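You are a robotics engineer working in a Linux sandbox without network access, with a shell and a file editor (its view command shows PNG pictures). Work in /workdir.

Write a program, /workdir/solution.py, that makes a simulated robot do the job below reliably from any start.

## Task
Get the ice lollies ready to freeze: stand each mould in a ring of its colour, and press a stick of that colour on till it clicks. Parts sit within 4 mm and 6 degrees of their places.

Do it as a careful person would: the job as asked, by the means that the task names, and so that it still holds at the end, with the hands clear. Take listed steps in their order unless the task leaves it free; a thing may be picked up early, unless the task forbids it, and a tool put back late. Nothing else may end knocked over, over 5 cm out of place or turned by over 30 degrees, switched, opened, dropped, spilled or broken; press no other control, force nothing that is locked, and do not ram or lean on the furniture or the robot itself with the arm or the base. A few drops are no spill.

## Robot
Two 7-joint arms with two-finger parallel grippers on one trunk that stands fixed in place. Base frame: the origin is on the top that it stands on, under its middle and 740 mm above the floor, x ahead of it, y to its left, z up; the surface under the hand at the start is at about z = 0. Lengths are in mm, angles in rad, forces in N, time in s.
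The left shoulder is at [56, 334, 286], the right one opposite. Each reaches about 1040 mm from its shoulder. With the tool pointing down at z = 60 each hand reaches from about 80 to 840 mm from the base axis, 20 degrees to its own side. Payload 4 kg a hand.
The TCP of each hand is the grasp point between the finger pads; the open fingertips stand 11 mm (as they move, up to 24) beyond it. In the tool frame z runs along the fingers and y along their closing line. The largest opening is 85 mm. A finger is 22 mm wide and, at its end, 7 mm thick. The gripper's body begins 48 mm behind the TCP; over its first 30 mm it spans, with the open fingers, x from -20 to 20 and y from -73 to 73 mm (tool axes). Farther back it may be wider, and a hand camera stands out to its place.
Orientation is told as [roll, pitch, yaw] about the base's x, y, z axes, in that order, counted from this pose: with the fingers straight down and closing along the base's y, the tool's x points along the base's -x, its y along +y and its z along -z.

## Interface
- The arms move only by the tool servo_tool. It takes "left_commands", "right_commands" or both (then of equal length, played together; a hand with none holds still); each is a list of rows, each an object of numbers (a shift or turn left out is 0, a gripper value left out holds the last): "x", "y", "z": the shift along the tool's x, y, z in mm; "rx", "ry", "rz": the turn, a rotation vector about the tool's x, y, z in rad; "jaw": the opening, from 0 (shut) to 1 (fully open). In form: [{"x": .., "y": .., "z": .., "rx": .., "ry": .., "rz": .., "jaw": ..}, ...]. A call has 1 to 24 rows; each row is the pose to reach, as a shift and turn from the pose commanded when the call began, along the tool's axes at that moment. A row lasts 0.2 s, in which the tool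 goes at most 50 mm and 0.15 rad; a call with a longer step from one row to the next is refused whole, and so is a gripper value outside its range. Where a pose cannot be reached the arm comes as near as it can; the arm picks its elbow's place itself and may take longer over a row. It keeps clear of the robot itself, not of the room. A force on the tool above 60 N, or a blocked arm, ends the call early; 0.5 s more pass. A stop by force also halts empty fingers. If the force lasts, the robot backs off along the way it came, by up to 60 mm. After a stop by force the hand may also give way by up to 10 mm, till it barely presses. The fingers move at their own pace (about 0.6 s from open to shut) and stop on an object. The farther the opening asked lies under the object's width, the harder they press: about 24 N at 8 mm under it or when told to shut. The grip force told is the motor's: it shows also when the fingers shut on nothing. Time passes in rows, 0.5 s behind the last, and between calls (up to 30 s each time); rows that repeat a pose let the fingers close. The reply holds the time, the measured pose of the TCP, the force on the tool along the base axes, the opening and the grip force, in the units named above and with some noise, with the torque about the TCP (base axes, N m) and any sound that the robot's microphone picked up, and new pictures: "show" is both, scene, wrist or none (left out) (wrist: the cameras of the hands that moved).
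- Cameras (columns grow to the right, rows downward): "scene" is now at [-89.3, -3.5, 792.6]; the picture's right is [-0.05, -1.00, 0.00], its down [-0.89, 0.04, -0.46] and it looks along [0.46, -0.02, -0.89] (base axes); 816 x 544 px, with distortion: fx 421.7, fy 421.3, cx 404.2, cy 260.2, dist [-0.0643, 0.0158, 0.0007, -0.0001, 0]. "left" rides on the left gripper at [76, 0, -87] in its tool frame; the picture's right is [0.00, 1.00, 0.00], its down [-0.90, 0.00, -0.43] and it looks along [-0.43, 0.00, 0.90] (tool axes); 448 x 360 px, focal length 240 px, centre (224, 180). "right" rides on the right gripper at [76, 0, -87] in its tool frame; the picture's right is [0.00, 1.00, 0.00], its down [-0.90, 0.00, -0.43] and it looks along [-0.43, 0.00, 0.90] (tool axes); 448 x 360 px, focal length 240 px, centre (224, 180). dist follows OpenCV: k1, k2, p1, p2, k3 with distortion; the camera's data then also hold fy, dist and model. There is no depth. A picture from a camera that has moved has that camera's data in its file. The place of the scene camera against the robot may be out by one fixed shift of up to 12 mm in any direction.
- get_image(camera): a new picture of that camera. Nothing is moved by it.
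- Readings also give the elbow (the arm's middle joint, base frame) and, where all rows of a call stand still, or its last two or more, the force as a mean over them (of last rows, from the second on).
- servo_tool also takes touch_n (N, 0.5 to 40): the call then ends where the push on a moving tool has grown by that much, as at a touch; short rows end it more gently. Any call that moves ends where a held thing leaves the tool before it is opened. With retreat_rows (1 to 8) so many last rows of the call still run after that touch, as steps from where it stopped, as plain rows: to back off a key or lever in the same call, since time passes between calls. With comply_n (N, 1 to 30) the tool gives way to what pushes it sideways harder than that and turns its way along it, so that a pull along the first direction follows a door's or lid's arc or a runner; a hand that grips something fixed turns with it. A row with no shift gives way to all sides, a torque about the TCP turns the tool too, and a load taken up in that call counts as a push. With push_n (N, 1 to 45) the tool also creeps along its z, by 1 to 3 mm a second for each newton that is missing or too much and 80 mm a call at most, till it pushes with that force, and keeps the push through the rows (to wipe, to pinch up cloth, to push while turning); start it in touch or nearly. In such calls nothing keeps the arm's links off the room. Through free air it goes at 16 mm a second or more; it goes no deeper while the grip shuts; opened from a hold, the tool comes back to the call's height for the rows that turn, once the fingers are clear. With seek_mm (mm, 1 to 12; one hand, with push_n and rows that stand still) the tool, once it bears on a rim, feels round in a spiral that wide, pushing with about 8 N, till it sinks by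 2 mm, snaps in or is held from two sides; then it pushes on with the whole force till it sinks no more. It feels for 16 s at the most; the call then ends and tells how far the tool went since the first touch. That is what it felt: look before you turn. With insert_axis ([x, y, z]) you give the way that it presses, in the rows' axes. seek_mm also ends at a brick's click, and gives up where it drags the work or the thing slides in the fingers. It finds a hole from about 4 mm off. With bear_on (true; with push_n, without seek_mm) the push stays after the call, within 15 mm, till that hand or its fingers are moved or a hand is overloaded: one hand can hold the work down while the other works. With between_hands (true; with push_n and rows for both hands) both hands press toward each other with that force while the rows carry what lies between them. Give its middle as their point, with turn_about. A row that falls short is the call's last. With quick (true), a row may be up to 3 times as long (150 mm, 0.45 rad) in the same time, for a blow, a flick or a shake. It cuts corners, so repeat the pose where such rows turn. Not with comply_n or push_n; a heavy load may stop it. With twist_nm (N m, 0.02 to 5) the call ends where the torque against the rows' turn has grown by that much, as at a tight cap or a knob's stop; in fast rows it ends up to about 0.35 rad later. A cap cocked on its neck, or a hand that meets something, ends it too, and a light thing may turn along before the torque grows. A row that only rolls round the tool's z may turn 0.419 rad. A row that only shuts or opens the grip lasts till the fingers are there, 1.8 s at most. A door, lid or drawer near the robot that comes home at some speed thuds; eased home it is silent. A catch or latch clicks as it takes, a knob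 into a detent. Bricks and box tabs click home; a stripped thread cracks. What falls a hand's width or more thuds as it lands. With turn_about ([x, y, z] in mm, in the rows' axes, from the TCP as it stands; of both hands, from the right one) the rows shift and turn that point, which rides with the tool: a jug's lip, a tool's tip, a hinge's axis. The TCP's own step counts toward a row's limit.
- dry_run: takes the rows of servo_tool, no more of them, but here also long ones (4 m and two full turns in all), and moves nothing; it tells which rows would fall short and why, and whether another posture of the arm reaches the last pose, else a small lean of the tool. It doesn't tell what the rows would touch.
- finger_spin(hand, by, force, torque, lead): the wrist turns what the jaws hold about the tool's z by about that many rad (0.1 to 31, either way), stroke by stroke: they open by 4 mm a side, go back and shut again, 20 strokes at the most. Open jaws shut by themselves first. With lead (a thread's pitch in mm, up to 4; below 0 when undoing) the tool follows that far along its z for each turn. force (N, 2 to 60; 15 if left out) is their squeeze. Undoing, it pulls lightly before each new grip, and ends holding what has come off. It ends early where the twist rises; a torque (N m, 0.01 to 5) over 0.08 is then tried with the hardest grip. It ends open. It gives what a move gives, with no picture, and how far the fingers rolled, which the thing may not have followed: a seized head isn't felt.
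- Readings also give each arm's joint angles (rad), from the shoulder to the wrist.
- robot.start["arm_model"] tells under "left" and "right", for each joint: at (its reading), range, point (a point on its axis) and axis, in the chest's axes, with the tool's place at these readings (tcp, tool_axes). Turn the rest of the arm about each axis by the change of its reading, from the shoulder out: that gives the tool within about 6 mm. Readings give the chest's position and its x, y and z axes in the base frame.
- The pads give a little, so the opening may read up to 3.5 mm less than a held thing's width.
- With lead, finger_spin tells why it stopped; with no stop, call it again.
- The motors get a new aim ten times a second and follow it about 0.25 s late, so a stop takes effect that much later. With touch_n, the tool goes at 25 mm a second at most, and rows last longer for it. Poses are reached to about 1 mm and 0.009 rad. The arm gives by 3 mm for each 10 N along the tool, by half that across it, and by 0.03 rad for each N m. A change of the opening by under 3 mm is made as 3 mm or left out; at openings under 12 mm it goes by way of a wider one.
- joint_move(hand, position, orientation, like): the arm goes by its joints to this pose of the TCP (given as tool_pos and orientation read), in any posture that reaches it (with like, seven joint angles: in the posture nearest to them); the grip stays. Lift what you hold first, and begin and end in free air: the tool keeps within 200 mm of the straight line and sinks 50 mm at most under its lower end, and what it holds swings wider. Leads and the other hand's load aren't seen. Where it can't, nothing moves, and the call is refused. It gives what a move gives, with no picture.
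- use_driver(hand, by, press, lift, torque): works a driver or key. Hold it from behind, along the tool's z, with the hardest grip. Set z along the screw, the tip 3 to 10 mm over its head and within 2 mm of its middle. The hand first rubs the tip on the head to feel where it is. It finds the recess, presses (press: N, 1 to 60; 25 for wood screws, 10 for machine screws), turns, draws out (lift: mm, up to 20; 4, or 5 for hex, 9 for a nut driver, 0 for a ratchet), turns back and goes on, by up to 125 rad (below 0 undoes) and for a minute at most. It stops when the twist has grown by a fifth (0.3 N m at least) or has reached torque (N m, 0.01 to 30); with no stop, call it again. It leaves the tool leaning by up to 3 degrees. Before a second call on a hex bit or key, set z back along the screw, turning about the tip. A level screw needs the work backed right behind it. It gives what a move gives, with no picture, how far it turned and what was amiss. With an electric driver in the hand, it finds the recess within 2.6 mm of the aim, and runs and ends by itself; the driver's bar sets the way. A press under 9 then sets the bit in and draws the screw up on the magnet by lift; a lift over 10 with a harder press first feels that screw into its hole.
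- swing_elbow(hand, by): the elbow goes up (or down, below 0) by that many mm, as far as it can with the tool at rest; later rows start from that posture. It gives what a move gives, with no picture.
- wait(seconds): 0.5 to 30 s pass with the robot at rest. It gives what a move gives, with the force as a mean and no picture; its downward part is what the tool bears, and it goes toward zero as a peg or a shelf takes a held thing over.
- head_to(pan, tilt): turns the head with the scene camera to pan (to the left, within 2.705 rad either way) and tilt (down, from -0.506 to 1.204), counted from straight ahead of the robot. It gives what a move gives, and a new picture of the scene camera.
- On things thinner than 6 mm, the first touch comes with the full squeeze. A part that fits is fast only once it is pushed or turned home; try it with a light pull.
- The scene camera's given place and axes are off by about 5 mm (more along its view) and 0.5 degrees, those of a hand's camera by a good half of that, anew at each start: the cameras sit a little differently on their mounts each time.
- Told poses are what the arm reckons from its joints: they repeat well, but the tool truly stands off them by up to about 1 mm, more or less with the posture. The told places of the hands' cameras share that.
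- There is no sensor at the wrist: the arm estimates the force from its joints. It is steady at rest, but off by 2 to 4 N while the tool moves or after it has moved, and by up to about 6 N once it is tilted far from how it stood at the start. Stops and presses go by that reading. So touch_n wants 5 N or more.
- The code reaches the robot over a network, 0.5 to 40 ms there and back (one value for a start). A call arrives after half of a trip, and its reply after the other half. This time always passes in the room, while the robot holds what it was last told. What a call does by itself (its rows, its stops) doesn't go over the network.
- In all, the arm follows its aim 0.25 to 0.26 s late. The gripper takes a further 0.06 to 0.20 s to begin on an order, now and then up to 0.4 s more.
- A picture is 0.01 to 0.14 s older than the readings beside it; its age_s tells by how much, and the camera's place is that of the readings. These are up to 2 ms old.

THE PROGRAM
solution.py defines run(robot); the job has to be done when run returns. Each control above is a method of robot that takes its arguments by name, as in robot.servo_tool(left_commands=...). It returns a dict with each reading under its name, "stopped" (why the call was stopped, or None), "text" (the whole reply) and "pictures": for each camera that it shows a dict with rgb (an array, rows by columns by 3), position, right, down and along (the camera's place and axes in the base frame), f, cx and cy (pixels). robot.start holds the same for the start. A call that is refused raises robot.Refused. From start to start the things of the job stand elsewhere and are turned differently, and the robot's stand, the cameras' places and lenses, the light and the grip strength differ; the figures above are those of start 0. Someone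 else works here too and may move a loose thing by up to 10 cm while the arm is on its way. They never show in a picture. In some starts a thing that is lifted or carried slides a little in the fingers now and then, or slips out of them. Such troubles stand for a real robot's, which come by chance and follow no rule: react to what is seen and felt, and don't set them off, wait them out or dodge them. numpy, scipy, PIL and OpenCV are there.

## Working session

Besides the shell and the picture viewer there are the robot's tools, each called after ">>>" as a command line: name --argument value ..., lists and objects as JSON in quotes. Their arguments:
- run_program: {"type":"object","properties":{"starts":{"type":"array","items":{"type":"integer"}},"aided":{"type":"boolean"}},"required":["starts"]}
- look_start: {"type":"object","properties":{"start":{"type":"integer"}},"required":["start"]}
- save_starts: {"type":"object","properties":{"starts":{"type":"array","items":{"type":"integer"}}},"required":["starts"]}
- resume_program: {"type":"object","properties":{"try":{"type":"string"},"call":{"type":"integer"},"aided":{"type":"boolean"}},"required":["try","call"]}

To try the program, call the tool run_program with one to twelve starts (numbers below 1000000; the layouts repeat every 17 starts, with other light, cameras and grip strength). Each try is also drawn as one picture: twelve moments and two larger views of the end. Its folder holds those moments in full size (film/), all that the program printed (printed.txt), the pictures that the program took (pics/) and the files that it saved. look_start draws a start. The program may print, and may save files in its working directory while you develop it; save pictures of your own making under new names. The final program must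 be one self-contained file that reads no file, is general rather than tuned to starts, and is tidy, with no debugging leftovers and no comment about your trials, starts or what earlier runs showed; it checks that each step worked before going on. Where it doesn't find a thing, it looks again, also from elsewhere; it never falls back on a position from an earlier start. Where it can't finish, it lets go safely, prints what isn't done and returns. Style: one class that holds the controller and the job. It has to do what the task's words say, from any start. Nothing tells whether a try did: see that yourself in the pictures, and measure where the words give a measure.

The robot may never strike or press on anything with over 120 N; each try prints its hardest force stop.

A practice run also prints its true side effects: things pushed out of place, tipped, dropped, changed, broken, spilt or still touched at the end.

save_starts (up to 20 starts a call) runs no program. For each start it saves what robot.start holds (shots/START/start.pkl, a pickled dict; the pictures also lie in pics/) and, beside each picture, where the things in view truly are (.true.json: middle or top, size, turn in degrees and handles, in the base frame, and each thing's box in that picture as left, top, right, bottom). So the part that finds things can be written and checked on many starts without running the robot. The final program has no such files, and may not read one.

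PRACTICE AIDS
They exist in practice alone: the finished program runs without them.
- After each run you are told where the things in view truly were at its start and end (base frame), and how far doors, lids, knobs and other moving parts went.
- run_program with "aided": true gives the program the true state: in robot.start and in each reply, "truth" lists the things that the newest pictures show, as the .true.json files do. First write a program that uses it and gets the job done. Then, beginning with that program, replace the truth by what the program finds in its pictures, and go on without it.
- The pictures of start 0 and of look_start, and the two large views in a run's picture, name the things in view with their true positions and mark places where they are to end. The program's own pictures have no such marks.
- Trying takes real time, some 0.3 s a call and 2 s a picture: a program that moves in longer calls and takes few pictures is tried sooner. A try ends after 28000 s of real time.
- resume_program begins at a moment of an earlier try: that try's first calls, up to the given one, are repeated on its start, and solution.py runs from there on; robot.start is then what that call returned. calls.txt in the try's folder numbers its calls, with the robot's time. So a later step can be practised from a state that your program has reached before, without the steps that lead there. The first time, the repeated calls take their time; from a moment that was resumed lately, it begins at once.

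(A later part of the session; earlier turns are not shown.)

```bash
cd /workdir; cat src/40_arm.py src/50_plan.py
```

```text
    # ------------------------------------------------------------------ the arms' model

    def read_arm(self, hand):
        """An arm's joint axes, moved to where they lie with all joints at zero."""
        model = self.robot.start["arm_model"][hand]
        chest = np.array(self.robot.start["chest position"])
        low, high = np.array(model["range"]).T
        arm = SimpleNamespace(points=np.array(model["point"]) + chest, axes=self.unit(np.array(model["axis"])),
                              tcp=np.array(model["tcp"]) + chest, low=low, high=high,
                              frame=Rotation.from_matrix(np.array(model["tool_axes"]).T).as_matrix())
        arm.tcp, arm.frame, arm.points, arm.axes = (part[0] for part in self.forward(arm, -np.array([model["at"]])))
        return arm

    def forward(self, arm, q):
        """For n postures: the TCP, the tool's axes, and each joint's point and axis."""
        turns = self.turn((q[..., None] * arm.axes).reshape(-1, 3)).reshape(len(q), 7, 3, 3)
        frame, shift, points, axes = np.eye(3)[None], np.zeros((len(q), 3)), [], []
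        for i in range(7):
            points.append(frame @ arm.points[i] + shift)
            frame = frame @ turns[:, i]
            axes.append(frame @ arm.axes[i])
            shift = points[-1] - frame @ arm.points[i]
        return frame @ arm.tcp + shift, frame @ arm.frame, np.stack(points, 1), np.stack(axes, 1)

    def follow(self, arm, q, p, R, rounds=3):
        """Postures for the poses, reached from q by the least joint motion, and which of them are sound."""
        for k in range(rounds + 1):
            tcp, frame, points, axes = self.forward(arm, q)
            error = np.hstack([(p - tcp) / 300, Rotation.from_matrix(R @ frame.transpose(0, 2, 1)).as_rotvec()])
            if k < rounds:
                rates = np.concatenate([np.cross(axes, tcp[:, None] - points) / 300, axes], 2)
                step = (rates @ np.linalg.solve(rates.transpose(0, 2, 1) @ rates + 1e-4 * np.eye(6),
                                                error[..., None]))[..., 0]
                q = q + step / np.maximum(np.abs(step).max(1, keepdims=True) / 0.3, 1)
        return q, (np.linalg.norm(error, axis=1) < 0.004) & (self.joint_room(arm, q) > 0.05)

    @staticmethod
    def joint_room(arm, q):
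        """How far postures are from a joint's end, or from a stretched elbow."""
        reserve = np.array([0.06, 0.06, 0.06, 0.0, 0.06, 0.06, 0.06])
        return np.minimum((np.minimum(q - arm.low, arm.high - q) - reserve).min(-1), q[..., 3] - 0.25)

    def postures(self, arm, p, R):
        """Rough postures for n poses: the pose's index, the joints, and how far the elbow is swung aside."""
        shoulder, elbow, wrist = arm.points[[1, 3, 5]]
        upper, lower = elbow[2] - shoulder[2], wrist[2] - elbow[2]
        index, swivel, flip_shoulder, flip_wrist = self.grid(
            np.arange(len(p)), (0.0, -0.4, 0.4, -0.8, 0.8, -1.2, 1.2), (0, 1), (0, 1))
        reach = (p - (arm.tcp[2] - wrist[2]) * R[:, :, 2] - shoulder)[index]
        length = np.linalg.norm(reach, axis=1)
        bend = np.arccos(np.clip((length ** 2 - upper ** 2 - lower ** 2) / (2 * upper * lower), -1, 1))
        ahead = self.unit(reach)
        level = self.unit(np.cross(UP, ahead))
        hinge = np.cos(swivel)[:, None] * level + np.sin(swivel)[:, None] * np.cross(ahead, level)
        lift = np.arctan2(lower * np.sin(bend), upper + lower * np.cos(bend))[:, None]
        along = np.cos(lift) * ahead + np.sin(lift) * np.cross(ahead, hinge)
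        upper_frame = np.stack([np.cross(hinge, along), hinge, along], 2)
        wrist_turn = (upper_frame @ self.turn(bend[:, None] * [0, 1, 0])).transpose(0, 2, 1) @ R[index] @ arm.frame.T

        def euler(m, flip):
            sign = 1 - 2 * flip
            return (np.arctan2(sign * m[:, 1, 2], sign * m[:, 0, 2]), sign * np.arccos(np.clip(m[:, 2, 2], -1, 1)),
                    np.arctan2(sign * m[:, 2, 1], -sign * m[:, 2, 0]))

        q = np.column_stack([*euler(upper_frame, flip_shoulder), bend, *euler(wrist_turn, flip_wrist)])
        q = q * np.sign(arm.axes.sum(1))
        sound = self.joint_room(arm, q) > 0.04
        return index[sound], q[sound], swivel[sound]

    @staticmethod
    def fingertip(gap):
        """How far the fingertips stand beyond the TCP at an opening."""
        return np.sqrt(57.15 ** 2 - (gap / 2 - 5.5) ** 2) - 32.5

    def hand_balls(self, gap):
        """Balls (x, y, z, radius) in the tool's frame that enclose the hand at an opening."""
        tip, half = self.fingertip(gap), gap / 2
        balls = [(0, 0, z, 40) for z in (-125, -165, -205, -245)]
        balls += [(0, 0, -310, 57), (79, 0, -100, 21), (52, 0, -115, 12), (-42, 0, -97, 20), (-42, 0, -113, 19)]
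        balls += [(50, y, -156, 25) for y in (-28, 0, 28)]
        for side in (-1, 1):
            balls += [(x, side * (half + 3.5), tip - 4, 4.5) for x in (-7, 7)]
            balls += [(x, side * (half + 7), tip - back, 7.5) for x in (-4, 4) for back in (13, 26)]
            balls += [(0, side * (half + 12), tip - 47, 19), (0, side * (half / 2 + 38), tip / 2 - 71, 16),
                      (0, side * (53 + half / 6), -85, 16), (0, side * 18, -72, 26)]
        return np.array(balls, float)

    def body(self, hand, q, balls):
        """Centres and radii of balls that enclose an arm, and the given balls on its tool, for n postures."""
        tcp, frame, points, _ = self.forward(self.arms[hand], q)
        shares = np.array([0.25, 0.45, 0.65, 0.85, 1.0])[:, None]
        shoulder, elbow, wrist = (points[:, i, None] for i in (1, 3, 5))
        centres = np.concatenate([shoulder + shares * (elbow - shoulder), elbow + shares[:4] * (wrist - elbow),
                                  tcp[:, None] + balls[:, :3] @ frame.transpose(0, 2, 1)], 1)
        return centres, np.concatenate([[60, 58, 58, 60, 68, 55, 52, 50, 52], balls[:, 3]])

    def joints(self, hand):
        return np.array(self.state[hand + "_joint angles"], float)

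    def pose(self, hand):
        turn = Rotation.from_euler("xyz", self.state[hand + "_orientation"]).as_matrix()
        return np.array(self.state[hand + "_tool_pos"], float), turn @ TOOL_DOWN

    def gap(self, hand):
        return float(np.clip(self.state[hand + "_finger_gap"], 0, 85))

    def arm_balls(self, hand):
        """Centres and radii of balls that enclose an arm as it stands."""
        centres, radii = self.body(hand, self.joints(hand)[None], self.hand_balls(self.gap(hand)))
        return centres[0], radii

    def robot_balls(self):
        """Centres and radii of balls that enclose the whole robot as it stands."""
        centres, radii = map(list, zip(*map(self.arm_balls, HANDS)))
        for p, u, (r, low, high) in self.fixed_cylinders():
            stations = np.linspace(low, high, int((high - low) / r) + 2)
            centres.append(p + stations[:, None] * u)
            radii.append(np.full(len(stations), r))
        return np.vstack(centres), np.concatenate(radii)

    def fixed_cylinders(self):
        """The parts of the robot that stay in place: the head's foot and post, and each arm's column."""
        cylinders = [(np.zeros(3), UP, (52.0, 0.0, 60.0)),
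                     (85 * UP, self.heading(0.0), (36.0, -100.0, 76.0)),
                     (np.array([-10.0, 0, 105.0]), self.heading(np.pi, 1.38), (20.0, 0.0, 520.0))]
        for arm in self.arms.values():
            foot = arm.points[0] * [1, 1, 0]
            cylinders += [(foot, UP, (50.0, 0.0, 220.0)), (foot, UP, (68.0, 220.0, 335.0))]
        return cylinders


    # ------------------------------------------------------------------ clearance

    @staticmethod
    def excess(*beyond):
        """Signed distance to a shape, from how far points lie beyond its faces in each direction."""
        return np.sqrt(sum(np.maximum(part, 0) ** 2 for part in beyond)) + np.minimum(np.max(beyond, axis=0), 0)

    def to_cylinders(self, points, cylinders):
        nearest = np.full(points.shape[:-1], np.inf)
        for p, u, (r, low, high) in cylinders:
            along = (points - p) @ u
            across = np.sqrt(np.maximum(((points - p) ** 2).sum(-1) - along ** 2, 0))
            nearest = np.minimum(nearest, self.excess(across - r, np.maximum(low - along, along - high)))
        return nearest

    def to_boxes(self, points, boxes):
        nearest = np.full(points.shape[:-1], np.inf)
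        for centre, axes, half in boxes:
            nearest = np.minimum(nearest, self.excess(*np.moveaxis(np.abs((points - centre) @ axes) - half, -1, 0)))
        return nearest

    @staticmethod
    def margin(radii):
        return 4 + 0.3 * radii

    def clearance(self, centres, radii, floor, ignore=None):
        """The least clearance of each of n sets of balls from a level floor and all that stands still."""
        distance = np.minimum(centres[..., 2] - floor, self.before_wall(centres) - 15)
        distance = np.minimum(distance, self.to_cylinders(centres, self.fixed_cylinders()))
        if self.leaflet is not None:
            distance = np.minimum(distance, self.to_boxes(centres, [self.leaflet_box(10.0)]))
        if floor < TRAVEL_FLOOR:
            low = centres[..., 2] - radii - 2 * self.margin(radii) < TRAVEL_FLOOR
            solids = [(thing.p, thing.u, part) for thing in self.resting() if thing is not ignore
                      for part in SOLID[thing.kind]]
            boxes = [self.box(place, size, 2.0) for place, size in self.furniture()]
            distance[low] = np.min([distance[low], self.to_cylinders(centres[low], solids),
                                    self.to_boxes(centres[low], boxes)], axis=0)
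        return ((distance - radii) / self.margin(radii)).min(-1)

    def apart(self, centres, radii, others, other_radii):
        """The least clearance of each of n sets of balls from other balls, one set or n."""
        squared = ((centres ** 2).sum(-1)[..., None] + (others ** 2).sum(-1)[..., None, :]
                   - 2 * centres @ np.swapaxes(others, -1, -2))
        distance = (np.sqrt(np.maximum(squared, 0)) - other_radii).min(-1)
        return ((distance - radii) / self.margin(radii)).min(-1)

    def arm_clearance(self, hand, q, balls, floor, ignore=None, others=None):
        """The least clearance of an arm in n postures, also from itself and from the other arm's balls."""
        centres, radii = self.body(hand, q, balls)
        others = others or (self.arms[OTHER[hand]].points[1:2] + 90 * UP, np.array([62.0]))
        return np.min([self.clearance(centres[:, 2:], radii[2:], floor, ignore), self.apart(centres, radii, *others),
                       self.apart(centres[:, 9:], radii[9:], centres[:, :5], radii[:5])], axis=0)

    def carried_balls(self, gap, grip=None):
        """Balls in the tool's frame that enclose the hand and what it holds by a grip."""
        if grip is None:
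            return self.hand_balls(gap)
        mould, stick = ((-12, 23), (-38, 21), (-64, 21)), ((-54, 7), (-32, 9), (0, 24), (30, 10))
        load = [(*(grip.p + s * grip.u), r) for s, r in (mould if grip.part == "rim" else stick)]
        return np.vstack([self.hand_balls(gap), load])

    # ------------------------------------------------------------------ planning

    @staticmethod
    def effort(q, near):
        """About the seconds that a joint move takes; every cost is counted in these."""
        return 2.5 * np.abs(q - near).max(-1) + 0.5 * np.abs(q - near).sum(-1)

    @staticmethod
    def crowding(clearance):
        return 40 * np.maximum(1.2 - clearance, 0) ** 2 + 3 * np.maximum(2.5 - clearance, 0)

    def awkwardness(self, arm, q):
        return 50 * np.maximum(0.3 - self.joint_room(arm, q), 0) + 15 * np.maximum(0.35 - np.abs(q[..., 5]), 0)

    @staticmethod
    def away(R):
        """The direction nearest to straight up that keeps between the fingers, scaled to a rise of one."""
        closing = R[..., 1]
        return (UP - closing[..., 2:] * closing) / np.maximum(1 - closing[..., 2:] ** 2, 0.5)

    def sweep(self, hand, q, p, R, heights, balls, ignore):
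        """Follow n poses through heights above them: the postures, and the least clearance on the way."""
        path, least = [], np.inf
        for height in heights:
            q, sound = self.follow(self.arms[hand], q, p + height * self.away(R), R)
            least = np.minimum(least, np.where(sound, self.arm_clearance(hand, q, balls, 0.0, ignore), -1.0))
            path.append(q)
        return np.stack(path, 1), least

    def visits(self, hand, p, R, cost, near, gap, ignore=None, lift=LIFT):
        """Ways for an arm to come straight down on one of n poses, roughly the cheapest first."""
        arm, balls = self.arms[hand], self.hand_balls(gap)
        clearance = self.clearance(p[:, None] + balls[:, :3] @ R.transpose(0, 2, 1), balls[:, 3], 0.0, ignore)
        usable = np.flatnonzero(clearance > TIGHT)
        if not len(usable):
            return
        index, q, swivel = self.postures(arm, p[usable], R[usable])
        index = usable[index]
        cost = cost[index] + 2 * np.abs(swivel) + 14 * np.abs(R[index, 2, 1])
        order = np.argsort(cost + self.crowding(clearance[index]) + self.effort(q, near) + self.awkwardness(arm, q))
        for batch in filter(len, np.split(order, (60, 180, 420, 900))):
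            which = index[batch]
            heights = lift * np.array([0, 0.12, 0.3, 0.6, 1])
            path, least = self.sweep(hand, q[batch], p[which], R[which], heights, balls, ignore)
            total = (cost[batch] + self.crowding(least) + self.effort(path[:, -1], near)
                     + self.awkwardness(arm, path).max(1))
            for k in np.argsort(total):
                if least[k] > TIGHT:
                    yield SimpleNamespace(hand=hand, index=which[k], p=p[which[k]], R=R[which[k]], path=path[k],
                                          top=path[k, -1], gap=gap, clearance=least[k], cost=total[k])

    def grip(self, part, tilt, opening, depth):
        """A way to hold a part: the thing's point and axis in the tool's frame."""
        sine, cosine = np.sin(np.radians(tilt)), np.cos(np.radians(tilt))
        finger = depth * abs(cosine) + 11 * abs(sine)
        station = {"rim": -4.0, "handle": 8 + finger, "blade": -12 - finger - 35 * max(cosine, 0)}[part]
        u = np.array([sine, 0.0, -cosine])
        return SimpleNamespace(part=part, opening=opening, u=u,
                               p=(self.fingertip(GRIP_WIDTH[part]) - depth) * UP - station * u)

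    def tool_poses(self, grip, p, u, closing):
        """Poses of the tool that hold a thing at (p, u) by a grip, for n rough closing lines."""
        closing = self.unit(np.cross(np.cross(u, np.atleast_2d(closing)), u))
        held = np.array([grip.u, [0, 1, 0], np.cross(grip.u, [0, 1, 0])])
        R = np.stack([np.broadcast_to(u, closing.shape), closing, np.cross(u, closing)], 2) @ held
        return p - R @ grip.p, R

    def closing_lines(self, u, rolls=(0.0,)):
        """Directions across a thing: all round an upright one, and level or rolled across a lying one."""
        if u[2] > 0.95:
            return self.heading(np.arange(24) * np.pi / 12)
        level = self.unit(np.cross(UP, u))
        return np.array([self.turn((roll + flip) * u) @ level for roll in rolls for flip in (0, np.pi)])

    def picks(self, hand, thing):
        """Visits that take a thing, roughly the cheapest first; failures on it stir the choice."""
        upright, closing = thing.u[2] > 0.95, self.closing_lines(thing.u, (0.0, -0.25, 0.25, -0.5, 0.5))

        def by(part, opening, depth, surcharge):
            tilts = UPRIGHT_TILTS if upright else LYING_TILTS[part]
            grips = [self.grip(part, tilt, opening, depth) for tilt in tilts]
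            p, R = map(np.concatenate, zip(*(self.tool_poses(grip, thing.p, thing.u, closing) for grip in grips)))
            cost = np.repeat(list(tilts.values()), len(closing)) + surcharge + REGRIP_COST * (part == "blade")
            cost = cost + thing.failures * self.random.uniform(10, 25, len(cost))
            for visit in self.visits(hand, p, R, cost, self.joints(hand), opening, thing):
                visit.thing, visit.grip = thing, grips[visit.index // len(closing)]
                yield visit

        parts = ["rim"] if thing.kind == "mould" else ["handle"] if upright else LYING_TILTS
        return self.cheapest(by(part, *setting) for part in parts for setting in GRIP_SETTINGS[part])

    @staticmethod
    def cheapest(sources):
        return heapq.merge(*sources, key=lambda visit: visit.cost)

    def placings(self, hand, thing, grip, near):
        """Visits that bring a gripped thing to a ring that waits for it."""
        if grip.part == "blade":
            return
        rings, closing = self.open_rings(thing.kind, thing.colour), self.closing_lines(UP)
        p, R = map(np.concatenate, zip(*(self.tool_poses(grip, self.seat(ring), UP, closing) for ring in rings)))
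        cost = thing.failures * self.random.uniform(0, 15, len(p))
        for visit in self.visits(hand, p, R, cost, near, grip.opening, thing):
            visit.ring = rings[visit.index // len(closing)]
            yield visit

    def first_reachable(self, visits, start, grip):
        """The first of a few visits to which a gripped thing can be carried."""
        for visit in itertools.islice(visits, 0, 24, 4):
            if self.route(visit.hand, start, visit.top, self.carried_balls(visit.gap, grip), grip) is not None:
                return visit
        return None

    def choose(self, things):
        """The cheapest pick of one of the things, counting what has to follow it, or None."""
        best, best_cost, tried = None, np.inf, []
        for pick in self.cheapest(self.picks(hand, thing) for hand in HANDS for thing in things):
            if pick.cost + 4 > best_cost or len(tried) > (20 if best else 150):
                break
            if any(pick.grip is other.grip and pick.top[5] * other.top[5] > 0 for other in tried):
                continue
            tried.append(pick)
            placings = self.placings(pick.hand, pick.thing, pick.grip, pick.top)
            placing = self.first_reachable(placings, pick.top, pick.grip)
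            cost = pick.cost + min(placing.cost if placing else np.inf, self.regrip_cost(pick.thing, pick.grip))
            if cost < best_cost:
                best, best_cost = pick, cost
        return best

    @staticmethod
    def regrip_cost(thing, grip):
        """What laying a stick down to take it again adds to a pick; only a crosswise grip has use for it."""
        if grip.part == "blade":
            return 4.0
        return REGRIP_COST + 10 * thing.failures if grip.part == "handle" and abs(grip.u[0]) > 0.8 else np.inf

    def layings(self, hand, grip):
        """Visits that lay a gripped stick on a bare part of the table, where the best grip can take it."""
        table = self.plan_view([self.look("scene")], "white", 0.0)
        bare = (cv2.blur(table, (25, 25)).ravel() < -0.9) & (self.cells % 50 == 0).all(1)
        spots = np.column_stack([self.cells[bare], np.full(bare.sum(), self.depth_below("stick", self.heading(0.0)))])
        spots = spots[self.clearance(spots[:, None], np.array([65.0]), -1000.0) > 0.3]
        spots = spots[np.argsort(np.linalg.norm(spots - self.seat(1), axis=1))[:40]]
        lies = [(p, u) for p in spots for u in self.heading(np.arange(8) * np.pi / 4)]

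        def visits(hand, grip, lies):
            p, R = map(np.concatenate, zip(*(self.tool_poses(grip, p, u, self.closing_lines(u)) for p, u in lies)))
            return self.visits(hand, p, R, np.zeros(len(p)), self.joints(hand), grip.opening)

        best = self.grip("handle", -45, *GRIP_SETTINGS["handle"][0][:2])
        easy = lies and {visit.index // 2 for other in HANDS for visit in itertools.islice(visits(other, best, lies), 80)
                         if visit.clearance > 1.1}
        return visits(hand, grip, [lies[k] for k in easy]) if easy else ()

    def route(self, hand, start, goal, balls, grip=None, others=None):
        """Postures that lead from start to goal by straight joint moves, a mould upright; or None."""
        arm, upright = self.arms[hand], grip is not None and grip.part == "rim"
        ends = self.arm_clearance(hand, np.array([start, goal]), balls, TRAVEL_FLOOR, others=others)
        wanted = min(1.0, ends.min() - 0.1)

        def tilt(q):
            return np.arccos(np.clip(self.forward(arm, q)[1][:, 2] @ grip.u, -1, 1))

        def strain(q):
            shape, q = q.shape[:-1], q.reshape(-1, 7)
            total = np.maximum(wanted - self.arm_clearance(hand, q, balls, TRAVEL_FLOOR, others=others), 0)
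            if upright:
                total += 10 * np.maximum(tilt(q) - 0.16 - tilt(np.array([start, goal])).max(), 0)
            return total.reshape(shape).max(-1)

        def connect(a, b, depth):
            span = np.abs(b - a).max()
            if strain(np.linspace(a, b, int(span / 0.05) + 2)) == 0:
                return [b]
            if depth == 0:
                return None
            scatter = self.random.normal(size=(80, 7)) * np.linspace(0, 0.15 + 0.15 * span, 80)[:, None]
            vias = np.clip((a + b) / 2 + scatter, arm.low + 0.2, arm.high - 0.2)
            if upright:
                p, R = self.forward(arm, vias)[:2]
                axis = np.cross(R @ grip.u, UP)
                righting = self.unit(axis) * np.arccos(np.clip(R[:, 2] @ grip.u, -1, 1))[:, None]
                vias, sound = self.follow(arm, vias, p, self.turn(righting) @ R, 8)
                vias = vias[sound]
            vias = vias[strain(vias[:, None]) == 0] if len(vias) else vias
            if not len(vias):
                return None
            legs = np.concatenate([np.linspace(a, vias, 6, axis=1), np.linspace(vias, b, 6, axis=1)], 1)
            for via in vias[np.argsort(8 * strain(legs) + self.effort(vias, a) + self.effort(vias, b))[:2]]:
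                first = connect(a, via, depth - 1)
                second = first and connect(via, b, depth - 1)
                if second:
                    return first + second
            return None

        return connect(start, goal, 3)
```

```bash
cd /workdir; cat src/60_move.py src/70_job.py
```

```text
    # ------------------------------------------------------------------ motion

    def command(self, control, **arguments):
        try:
            self.state = getattr(self.robot, control)(**arguments)
        except self.robot.Refused as refusal:
            raise RuntimeError(f"{control} was refused: {refusal}") from refusal

    def move(self, hand, p, R, step=35.0, **options):
        """Go straight towards a pose in rows of about step mm; returns how far from it the tool ends."""
        here, frame = self.pose(hand)
        change = np.append((p - here) @ frame, Rotation.from_matrix(frame.T @ R).as_rotvec())
        count = min(int(max(np.linalg.norm(change[:3]) / step, np.linalg.norm(change[3:]) / 0.12)) + 1, 23)
        rows = [dict(zip(("x", "y", "z", "rx", "ry", "rz"), (change * min(k / count, 1)).tolist()))
                for k in range(1, count + 2)]
        self.command("servo_tool", **{hand + "_commands": rows}, **options)
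        return np.linalg.norm(self.pose(hand)[0] - p)

    def go(self, hand, p, R):
        """Go straight to a pose through free air."""
        if self.move(hand, p, R) > 5:
            raise RuntimeError(f"the {hand} hand fell short of its pose")

    def feel(self, hand, p, R):
        """Go slowly towards a pose until the tool bears on something; returns how far above it it stops."""
        for force in (6.0, 8.0, 8.0):
            before = self.pose(hand)[0][2]
            self.move(hand, p, R, step=5.0, touch_n=force)
            height = self.pose(hand)[0][2]
            if not self.state["stopped"] or height - p[2] < 2 or before - height < 2:
                break
        return height - p[2]

    def set_jaws(self, hand, gap):
        self.command("servo_tool", **{hand + "_commands": [{"jaw": gap / FULL_OPENING}] * 3})

    def rise(self, hand):
        """Go straight up until the hand and its load are above everything on the table."""
        p, R = self.pose(hand)
        balls = self.carried_balls(self.gap(hand), self.grip_of(hand))
        lowest = (p[2] + balls[:, :3] @ R[2] - balls[:, 3] - self.margin(balls[:, 3])).min()
        if lowest < TRAVEL_FLOOR - 3:
            self.move(hand, p + (TRAVEL_FLOOR + 3 - lowest) * self.away(R), R)

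    def grip_of(self, hand):
        return self.load.grip if self.load and self.load.hand == hand else None

    def hop(self, hand, start, goal, splits=4):
        """One straight joint move, split until the tool's path is nearly straight too."""
        p, R = self.forward(self.arms[hand], np.linspace(start, goal, 9))[:2]
        bulge = np.linalg.norm(p - np.linspace(p[0], p[-1], 9), axis=1).max()
        if not splits or (bulge < 120 and p[:, 2].min() > p[[0, -1], 2].min() - 30):
            try:
                self.command("joint_move", hand=hand, position=p[-1].tolist(), like=goal.tolist(),
                             orientation=Rotation.from_matrix(R[-1] @ TOOL_DOWN).as_euler("xyz").tolist())
            except RuntimeError:
                if splits < 2:
                    raise
            else:
                self.check_load()
                if self.state["stopped"] or np.abs(self.joints(hand) - goal).max() > 0.4:
                    raise RuntimeError(f"the {hand} arm did not get to its posture")
                return
        self.hop(hand, start, (start + goal) / 2, splits - 1)
        self.hop(hand, (start + goal) / 2, goal, splits - 1)

    def travel(self, visit):
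        """Bring an arm to the top of a visit, once the other arm is out of the way."""
        hand, start, grip = visit.hand, self.joints(visit.hand), self.grip_of(visit.hand)
        balls = self.carried_balls(max(visit.gap, self.gap(hand)), grip)
        stops = self.route(hand, start, visit.top, balls, grip)
        if stops is None:
            raise RuntimeError(f"the {hand} arm has no free way")
        legs = list(zip([start] + stops, stops))
        postures = np.vstack([np.linspace(a, b, int(np.abs(b - a).max() / 0.15) + 2) for a, b in legs] + [visit.path])
        centres, radii = self.body(hand, postures, balls)
        swept = centres.reshape(-1, 3), np.tile(radii, len(postures))
        if self.apart(*self.arm_balls(OTHER[hand]), *swept) < 1:
            self.park(OTHER[hand], swept)
        for a, b in legs:
            if np.abs(b - a).max() > 0.01:
                self.hop(hand, a, b)

    def park(self, hand, swept=None):
        """Rest an arm high beside its shoulder, out of the head's view and clear of swept balls."""
        arm, start = self.arms[hand], self.joints(hand)
        signs, others = np.sign(arm.axes.sum(1)), self.arm_balls(OTHER[hand])
        bearing, lean = self.grid(np.radians(np.arange(-20, 161, 15)), (0.0, -0.3, -0.55))
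        zero = np.zeros(len(lean))
        rests = signs * np.column_stack([bearing * np.sign(arm.points[0, 1]), lean, zero, zero + 1.45, zero,
                                         zero + 1.6, zero + np.clip(start[6] * signs[6], -2.5, 2.5)])
        balls = self.hand_balls(self.gap(hand))
        clearance = self.arm_clearance(hand, rests, balls, TRAVEL_FLOOR, others=others)
        if swept is not None:
            clearance = np.minimum(clearance, self.apart(*self.body(hand, rests, balls), *swept))
        cost = 3 * np.abs(bearing - 0.5) - 2 * lean + self.crowding(clearance)
        for k in [k for k in np.argsort(cost) if clearance[k] > 0.6][:6]:
            stops = self.route(hand, start, rests[k], balls, others=others)
            if stops is not None:
                for a, b in zip([start] + stops, stops):
                    if np.abs(b - a).max() > 0.1:
                        self.hop(hand, a, b)
                return
        raise RuntimeError(f"the {hand} arm has no place to rest")

    def hover(self, hands, spot, height, yaws=np.arange(12) * np.pi / 6):
        """Bring one of the hands to a height over a spot, with its camera looking at it; returns the hand."""
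        yaw, tilt = self.grid(yaws, (0.0, 0.3, -0.3, 0.6))
        R = self.turn(yaw[:, None] * UP) @ self.turn(tilt[:, None] * [0, 1, 0]) @ TOOL_DOWN
        p = np.array([spot[0], spot[1], STAND_SIZE[2]]) - (height - STAND_SIZE[2]) * R[:, :, 2]
        visit = next(self.cheapest(self.visits(hand, p, R, 15 * np.abs(tilt), self.joints(hand), self.gap(hand), lift=0)
                                   for hand in hands), None)
        if visit is None:
            raise RuntimeError("no hand can look at the spot")
        self.travel(visit)
        return visit.hand

    # ------------------------------------------------------------------ getting one's bearings

    def find_furniture(self):
        """Find the leaflet, the wall and the stand, moving the arms and the head if they are not in view."""
        view = self.make_view("scene", self.robot.start["pictures"]["scene"])
        pan, tilt = self.state["head pan, tilt"]
        for swing in (0.0, 0.45, -0.45, None):
            if self.leaflet is None:
                self.find_leaflet(view)
            if self.stand is None:
                self.stand = self.find_stand([view])
            if self.stand is not None:
                self.read_ring_colours(view)
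                if all(np.count_nonzero(self.ring_colours == colour) == 2 for colour in COLOURS):
                    return
                self.stand = None
            if swing is not None:
                for hand in HANDS:
                    self.park(hand)
                self.command("head_to", pan=pan + swing, tilt=tilt)
                view = self.take_view("scene")
        raise RuntimeError("the stand was not found")

    def fit_mount(self, views, spread, stand_spread):
        """Fit a camera's place on its mount, together with the stand, to views of the rings."""
        def outlines(x):
            for view in views:
                self.mount(view, x[3:])
            return [part for view in views for part in self.ring_outlines(view, x[:3])]

        for view in views:
            self.mark_known(view)
        start = np.append(self.stand, np.zeros(6))
        values, support = self.fit(outlines, start, np.concatenate([stand_spread, np.repeat(spread, 3)]), 12.0)
        if support < 0.5 * sum(usable.sum() for *_, usable in outlines(values)):
            return False
        self.stand, self.correction[views[0].camera] = values[:3], values[3:]
        return True

    def calibrate(self, hand):
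        """Find how a hand's camera truly sits, by looking at the stand from three sides."""
        self.hover([hand], self.stand, 290.0)
        views = [self.take_view(hand)]
        stand = self.find_stand(views)
        if stand is not None:
            self.stand = stand
            self.read_ring_colours(views[0])
        for height in (190.0, 230.0):
            ahead = -self.pose(hand)[1][:, 0]
            if len(views) == 1:
                spin = 1.4 * np.sign(self.joints(hand)[6] * self.arms[hand].axes[6, 2])
            self.hover([hand], self.stand, height, np.arctan2(ahead[1], ahead[0]) + spin * np.array([1.0, 1.15]))
            views.append(self.take_view(hand))
        if not self.fit_mount(views, (4.0, 0.007), (10.0, 10.0, 0.1)):
            raise RuntimeError(f"the {hand} camera's views of the stand do not agree")

    def get_bearings(self):
        self.find_furniture()
        for hand in HANDS:
            for _ in range(3):
                if self.attempt(self.calibrate, hand):
                    break
        for hand in HANDS:
            self.attempt(self.park, hand)
        view = self.take_view("scene")
        self.fit_mount([view], (8.0, 0.008), (0.1, 0.1, 0.001))
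        self.mount(view, self.correction["scene"])
        self.find_leaflet(view)
        self.look("scene")

    def search(self):
        """Look with a hand at the place on the table that is most in doubt."""
        extra = [thing for thing in self.loose() if self.surplus(thing.kind, thing.colour) > 0 and not thing.failures]
        if extra:
            suspect = max(extra, key=lambda thing: thing.grain / thing.quality ** 2)
            suspect.failures += 1
            spot = suspect.p
        else:
            on_table = ((np.abs(self.cells - [410, 0]) < [470, 680]).all(1) & (self.before_wall(self.cells) > 30)
                        & (self.to_cylinders(np.pad(self.cells, ((0, 0), (0, 1))), self.fixed_cylinders()) > 20))
            doubt = cv2.GaussianBlur((self.doubt * on_table).reshape(PLAN_CELLS), (0, 0), 8).ravel()
            spot = self.cells[(doubt * on_table).argmax()]
        try:
            hand = self.hover(HANDS, spot, 250.0)
            self.look(hand)
            self.look("scene")
        finally:
            self.doubt[self.near(spot, 130)] *= 0.02

    # ------------------------------------------------------------------ the job

    def aim(self, visit, p, u, grip, ignore):
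        """Correct a visit for a thing that is, or belongs, at (p, u), and line the hand up over it."""
        hand = visit.hand
        p, R = (part[0] for part in self.tool_poses(grip, p, u, visit.R[:, 1]))
        if np.linalg.norm(p - visit.p) > 30 or Rotation.from_matrix(R @ visit.R.T).magnitude() > 0.4:
            raise RuntimeError("the hand's goal has moved")
        height = self.pose(hand)[0][2] - p[2]
        _, clearance = self.sweep(hand, self.joints(hand)[None], p[None], R[None], np.linspace(height, 0, 6),
                                  self.hand_balls(visit.gap), ignore)
        if clearance[0] < TIGHT / 2:
            raise RuntimeError("the way down is not free")
        visit.p, visit.R = p, R
        self.go(hand, p + height * self.away(R), R)

    def take(self, pick):
        """Take a thing, looking at it from above and again from close by."""
        hand, thing, kind = pick.hand, pick.thing, pick.thing.kind
        thing.failures += 1
        self.set_jaws(hand, pick.gap)
        self.travel(pick)
        for height in (50.0, None):
            if self.look(hand) is not thing.view or thing.kind != kind:
                if thing.failures > 3:
                    self.forget(thing)
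                raise RuntimeError(f"the {thing.colour} {thing.kind} is not where it was")
            self.aim(pick, thing.p, thing.u, pick.grip, thing)
            if height:
                self.go(hand, pick.p + height * self.away(pick.R), pick.R)
        if self.feel(hand, pick.p, pick.R) > 3:
            raise RuntimeError(f"the hand met something on its way to the {thing.colour} {thing.kind}")
        self.set_jaws(hand, 28.0 if kind == "mould" else 0.0)
        self.load = SimpleNamespace(hand=hand, thing=thing, grip=pick.grip, pick=pick, tries=0)
        self.check_load()
        self.move(hand, pick.p + LIFT * self.away(pick.R), pick.R)
        self.check_load()
        thing.failures -= 1

    def mouth(self, view, ring):
        """The middle of the mouth of the mould in a ring, as a view shows it."""
        mould = self.seated("mould", ring)
        self.mark_known(view, but=mould)
        fitted = self.refit(view, mould, 5.0)
        if fitted.quality < 0.4 or np.linalg.norm(fitted.p - mould.p) > 5:
            return mould.p
        return fitted.p

    def place(self):
        """Carry the load to a ring of its colour and put it in."""
        hand, thing = self.load.hand, self.load.thing
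        self.load.tries += 1
        self.refit_grip(self.take_view(hand))
        start, grip = self.joints(hand), self.load.grip
        placing = self.first_reachable(self.placings(hand, thing, grip, start), start, grip)
        if (placing.cost if placing else np.inf) > self.regrip_cost(thing, grip):
            laying = self.first_reachable(self.layings(hand, grip), start, grip)
            if laying:
                self.set_down(laying)
                return
        thing.failures += 1
        if placing is None:
            raise RuntimeError(f"the {thing.colour} {thing.kind} cannot be brought to a ring")
        self.travel(placing)
        for height in (72.0, None):
            view = self.look(hand)
            self.refit_grip(view)
            goal = self.seat(placing.ring) if thing.kind == "mould" else self.mouth(view, placing.ring)
            self.aim(placing, goal, UP, self.load.grip, thing)
            if height:
                self.go(hand, placing.p + height * UP, placing.R)
            self.check_load()
        if thing.kind == "mould":
            self.insert_mould(placing)
        else:
            self.insert_stick(placing)
        self.set_jaws(hand, placing.gap)
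        self.load = None
        thing.ring, thing.p, thing.u, thing.failures = placing.ring, self.seat(placing.ring), UP, 0
        self.rise(hand)
        self.look("scene")

    def insert_mould(self, placing):
        short = self.feel(placing.hand, placing.p - 8 * UP, placing.R) - 8
        self.check_load()
        if short > 12:
            raise RuntimeError("the mould does not go into its ring")

    def heard_click(self):
        return any(line.startswith("heard") and ("snap" in line or "click" in line)
                   for line in self.state["text"].splitlines())

    def insert_stick(self, placing):
        hand, stick = placing.hand, self.load.thing
        self.move(hand, placing.p - 8 * UP, placing.R, step=5.0, touch_n=7.0)
        stick.clicked = self.heard_click()
        self.check_load()
        if self.pose(hand)[0][2] - placing.p[2] > 4.5:
            raise RuntimeError("the stick does not go into its mould")
        self.push(hand, placing.p, placing.R, stick, (15.0, 28.0))

    def push(self, hand, p, R, stick, forces):
        """Press down past a pose, harder each time, until the stick clicks."""
        for force in forces:
            if not stick.clicked:
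                self.move(hand, p - (4 + 0.4 * force) * UP, R, step=1.5, touch_n=force)
                stick.clicked = self.heard_click()

    def press(self, stick):
        """Press a seated stick home from above with the shut fingertips."""
        stick.failures += 1
        R = self.turn(np.arange(12)[:, None] * np.pi / 6 * UP) @ TOOL_DOWN
        p = np.tile(stick.p + (SOLID["stick"][-1][2] + self.fingertip(0.0)) * UP, (len(R), 1))
        visit = next(self.cheapest(self.visits(hand, p, R, np.zeros(len(R)), self.joints(hand), 0.0, stick, 50.0)
                                   for hand in HANDS), None)
        if visit is None:
            raise RuntimeError(f"no hand can press the {stick.colour} stick")
        self.set_jaws(visit.hand, 0.0)
        self.travel(visit)
        self.look(visit.hand)
        p = np.append(stick.p[:2], visit.p[2])
        self.go(visit.hand, p + 10 * UP, visit.R)
        self.push(visit.hand, p, visit.R, stick, (20.0, 35.0, 40.0))
        stick.clicked = True
        self.go(visit.hand, p + 50 * UP, visit.R)

    def set_down(self, visit):
        """Let go of the load where a visit rests it on the table or the holder."""
        hand, thing, grip = self.load.hand, self.load.thing, self.load.grip
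        self.travel(visit)
        self.go(hand, visit.p + 70 * self.away(visit.R), visit.R)
        self.feel(hand, visit.p - UP, visit.R)
        self.check_load()
        self.set_jaws(hand, visit.gap)
        self.load = None
        thing.p, thing.u = visit.p + visit.R @ grip.p, visit.R @ grip.u
        thing.failures += 1
        self.rise(hand)

    def inspect(self):
        """Look at the stand from above; whatever is not seen in its place counts as not done."""
        view = self.look(self.hover(HANDS, self.stand, 280.0))

    def undone(self):
        jobs = []
        for ring, colour in enumerate(self.ring_colours):
            stick = self.seated("stick", ring)
            if not self.seated("mould", ring):
                jobs.append(f"one {colour} ring has no mould")
            elif not stick or not stick.clicked:
                jobs.append(f"one {colour} mould has no stick clicked on")
        return jobs

    def attempt(self, step, *arguments):
        """Run a step; if it fails, say why, bring the hands up and return False."""
        try:
            step(*arguments)
            return True
        except RuntimeError as trouble:
            print(f"{step.__name__}: {trouble}")
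        for hand in HANDS:
            if not self.grip_of(hand) and self.state[hand + "_grasp_force"] > 5:
                self.set_jaws(hand, min(self.gap(hand) + 22, FULL_OPENING))
            self.rise(hand)
        return False

    def next_pick(self):
        for kind in KINDS:
            pick = self.choose([thing for thing in self.loose() if thing.kind == kind and thing.failures < 7
                                and self.open_rings(kind, thing.colour)])
            if pick:
                return pick
        return None

    def work(self):
        """Do whatever is next until nothing is left to do or to try."""
        searches = 0
        for _ in range(120):
            unpressed = [thing for thing in self.things if thing.kind == "stick" and thing.ring is not None
                         and not thing.clicked and thing.failures < 3]
            if self.load and self.load.tries < 4:
                self.attempt(self.place)
            elif self.load:
                self.attempt(self.set_down, self.load.pick)
            elif unpressed:
                self.attempt(self.press, unpressed[0])
            elif not self.undone():
                self.attempt(self.inspect)
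                if not self.undone():
                    return
            elif searches < 8 and any(self.surplus(kind, colour) < 0 for kind in KINDS for colour in COLOURS):
                searches += 1
                self.attempt(self.search)
            elif pick := self.next_pick():
                self.attempt(self.take, pick)
            elif searches < 30:
                searches += 1
                self.attempt(self.search)
            else:
                return

    def run(self):
        if self.attempt(self.get_bearings):
            self.work()
        if self.load:
            self.attempt(self.set_down, self.load.pick)
        for hand in HANDS:
            self.attempt(self.park, hand)
        for job in self.undone() if self.stand is not None else ["nothing was put into the stand"]:
            print("Not done:", job)


def run(robot):
    LollyJob(robot).run()
```

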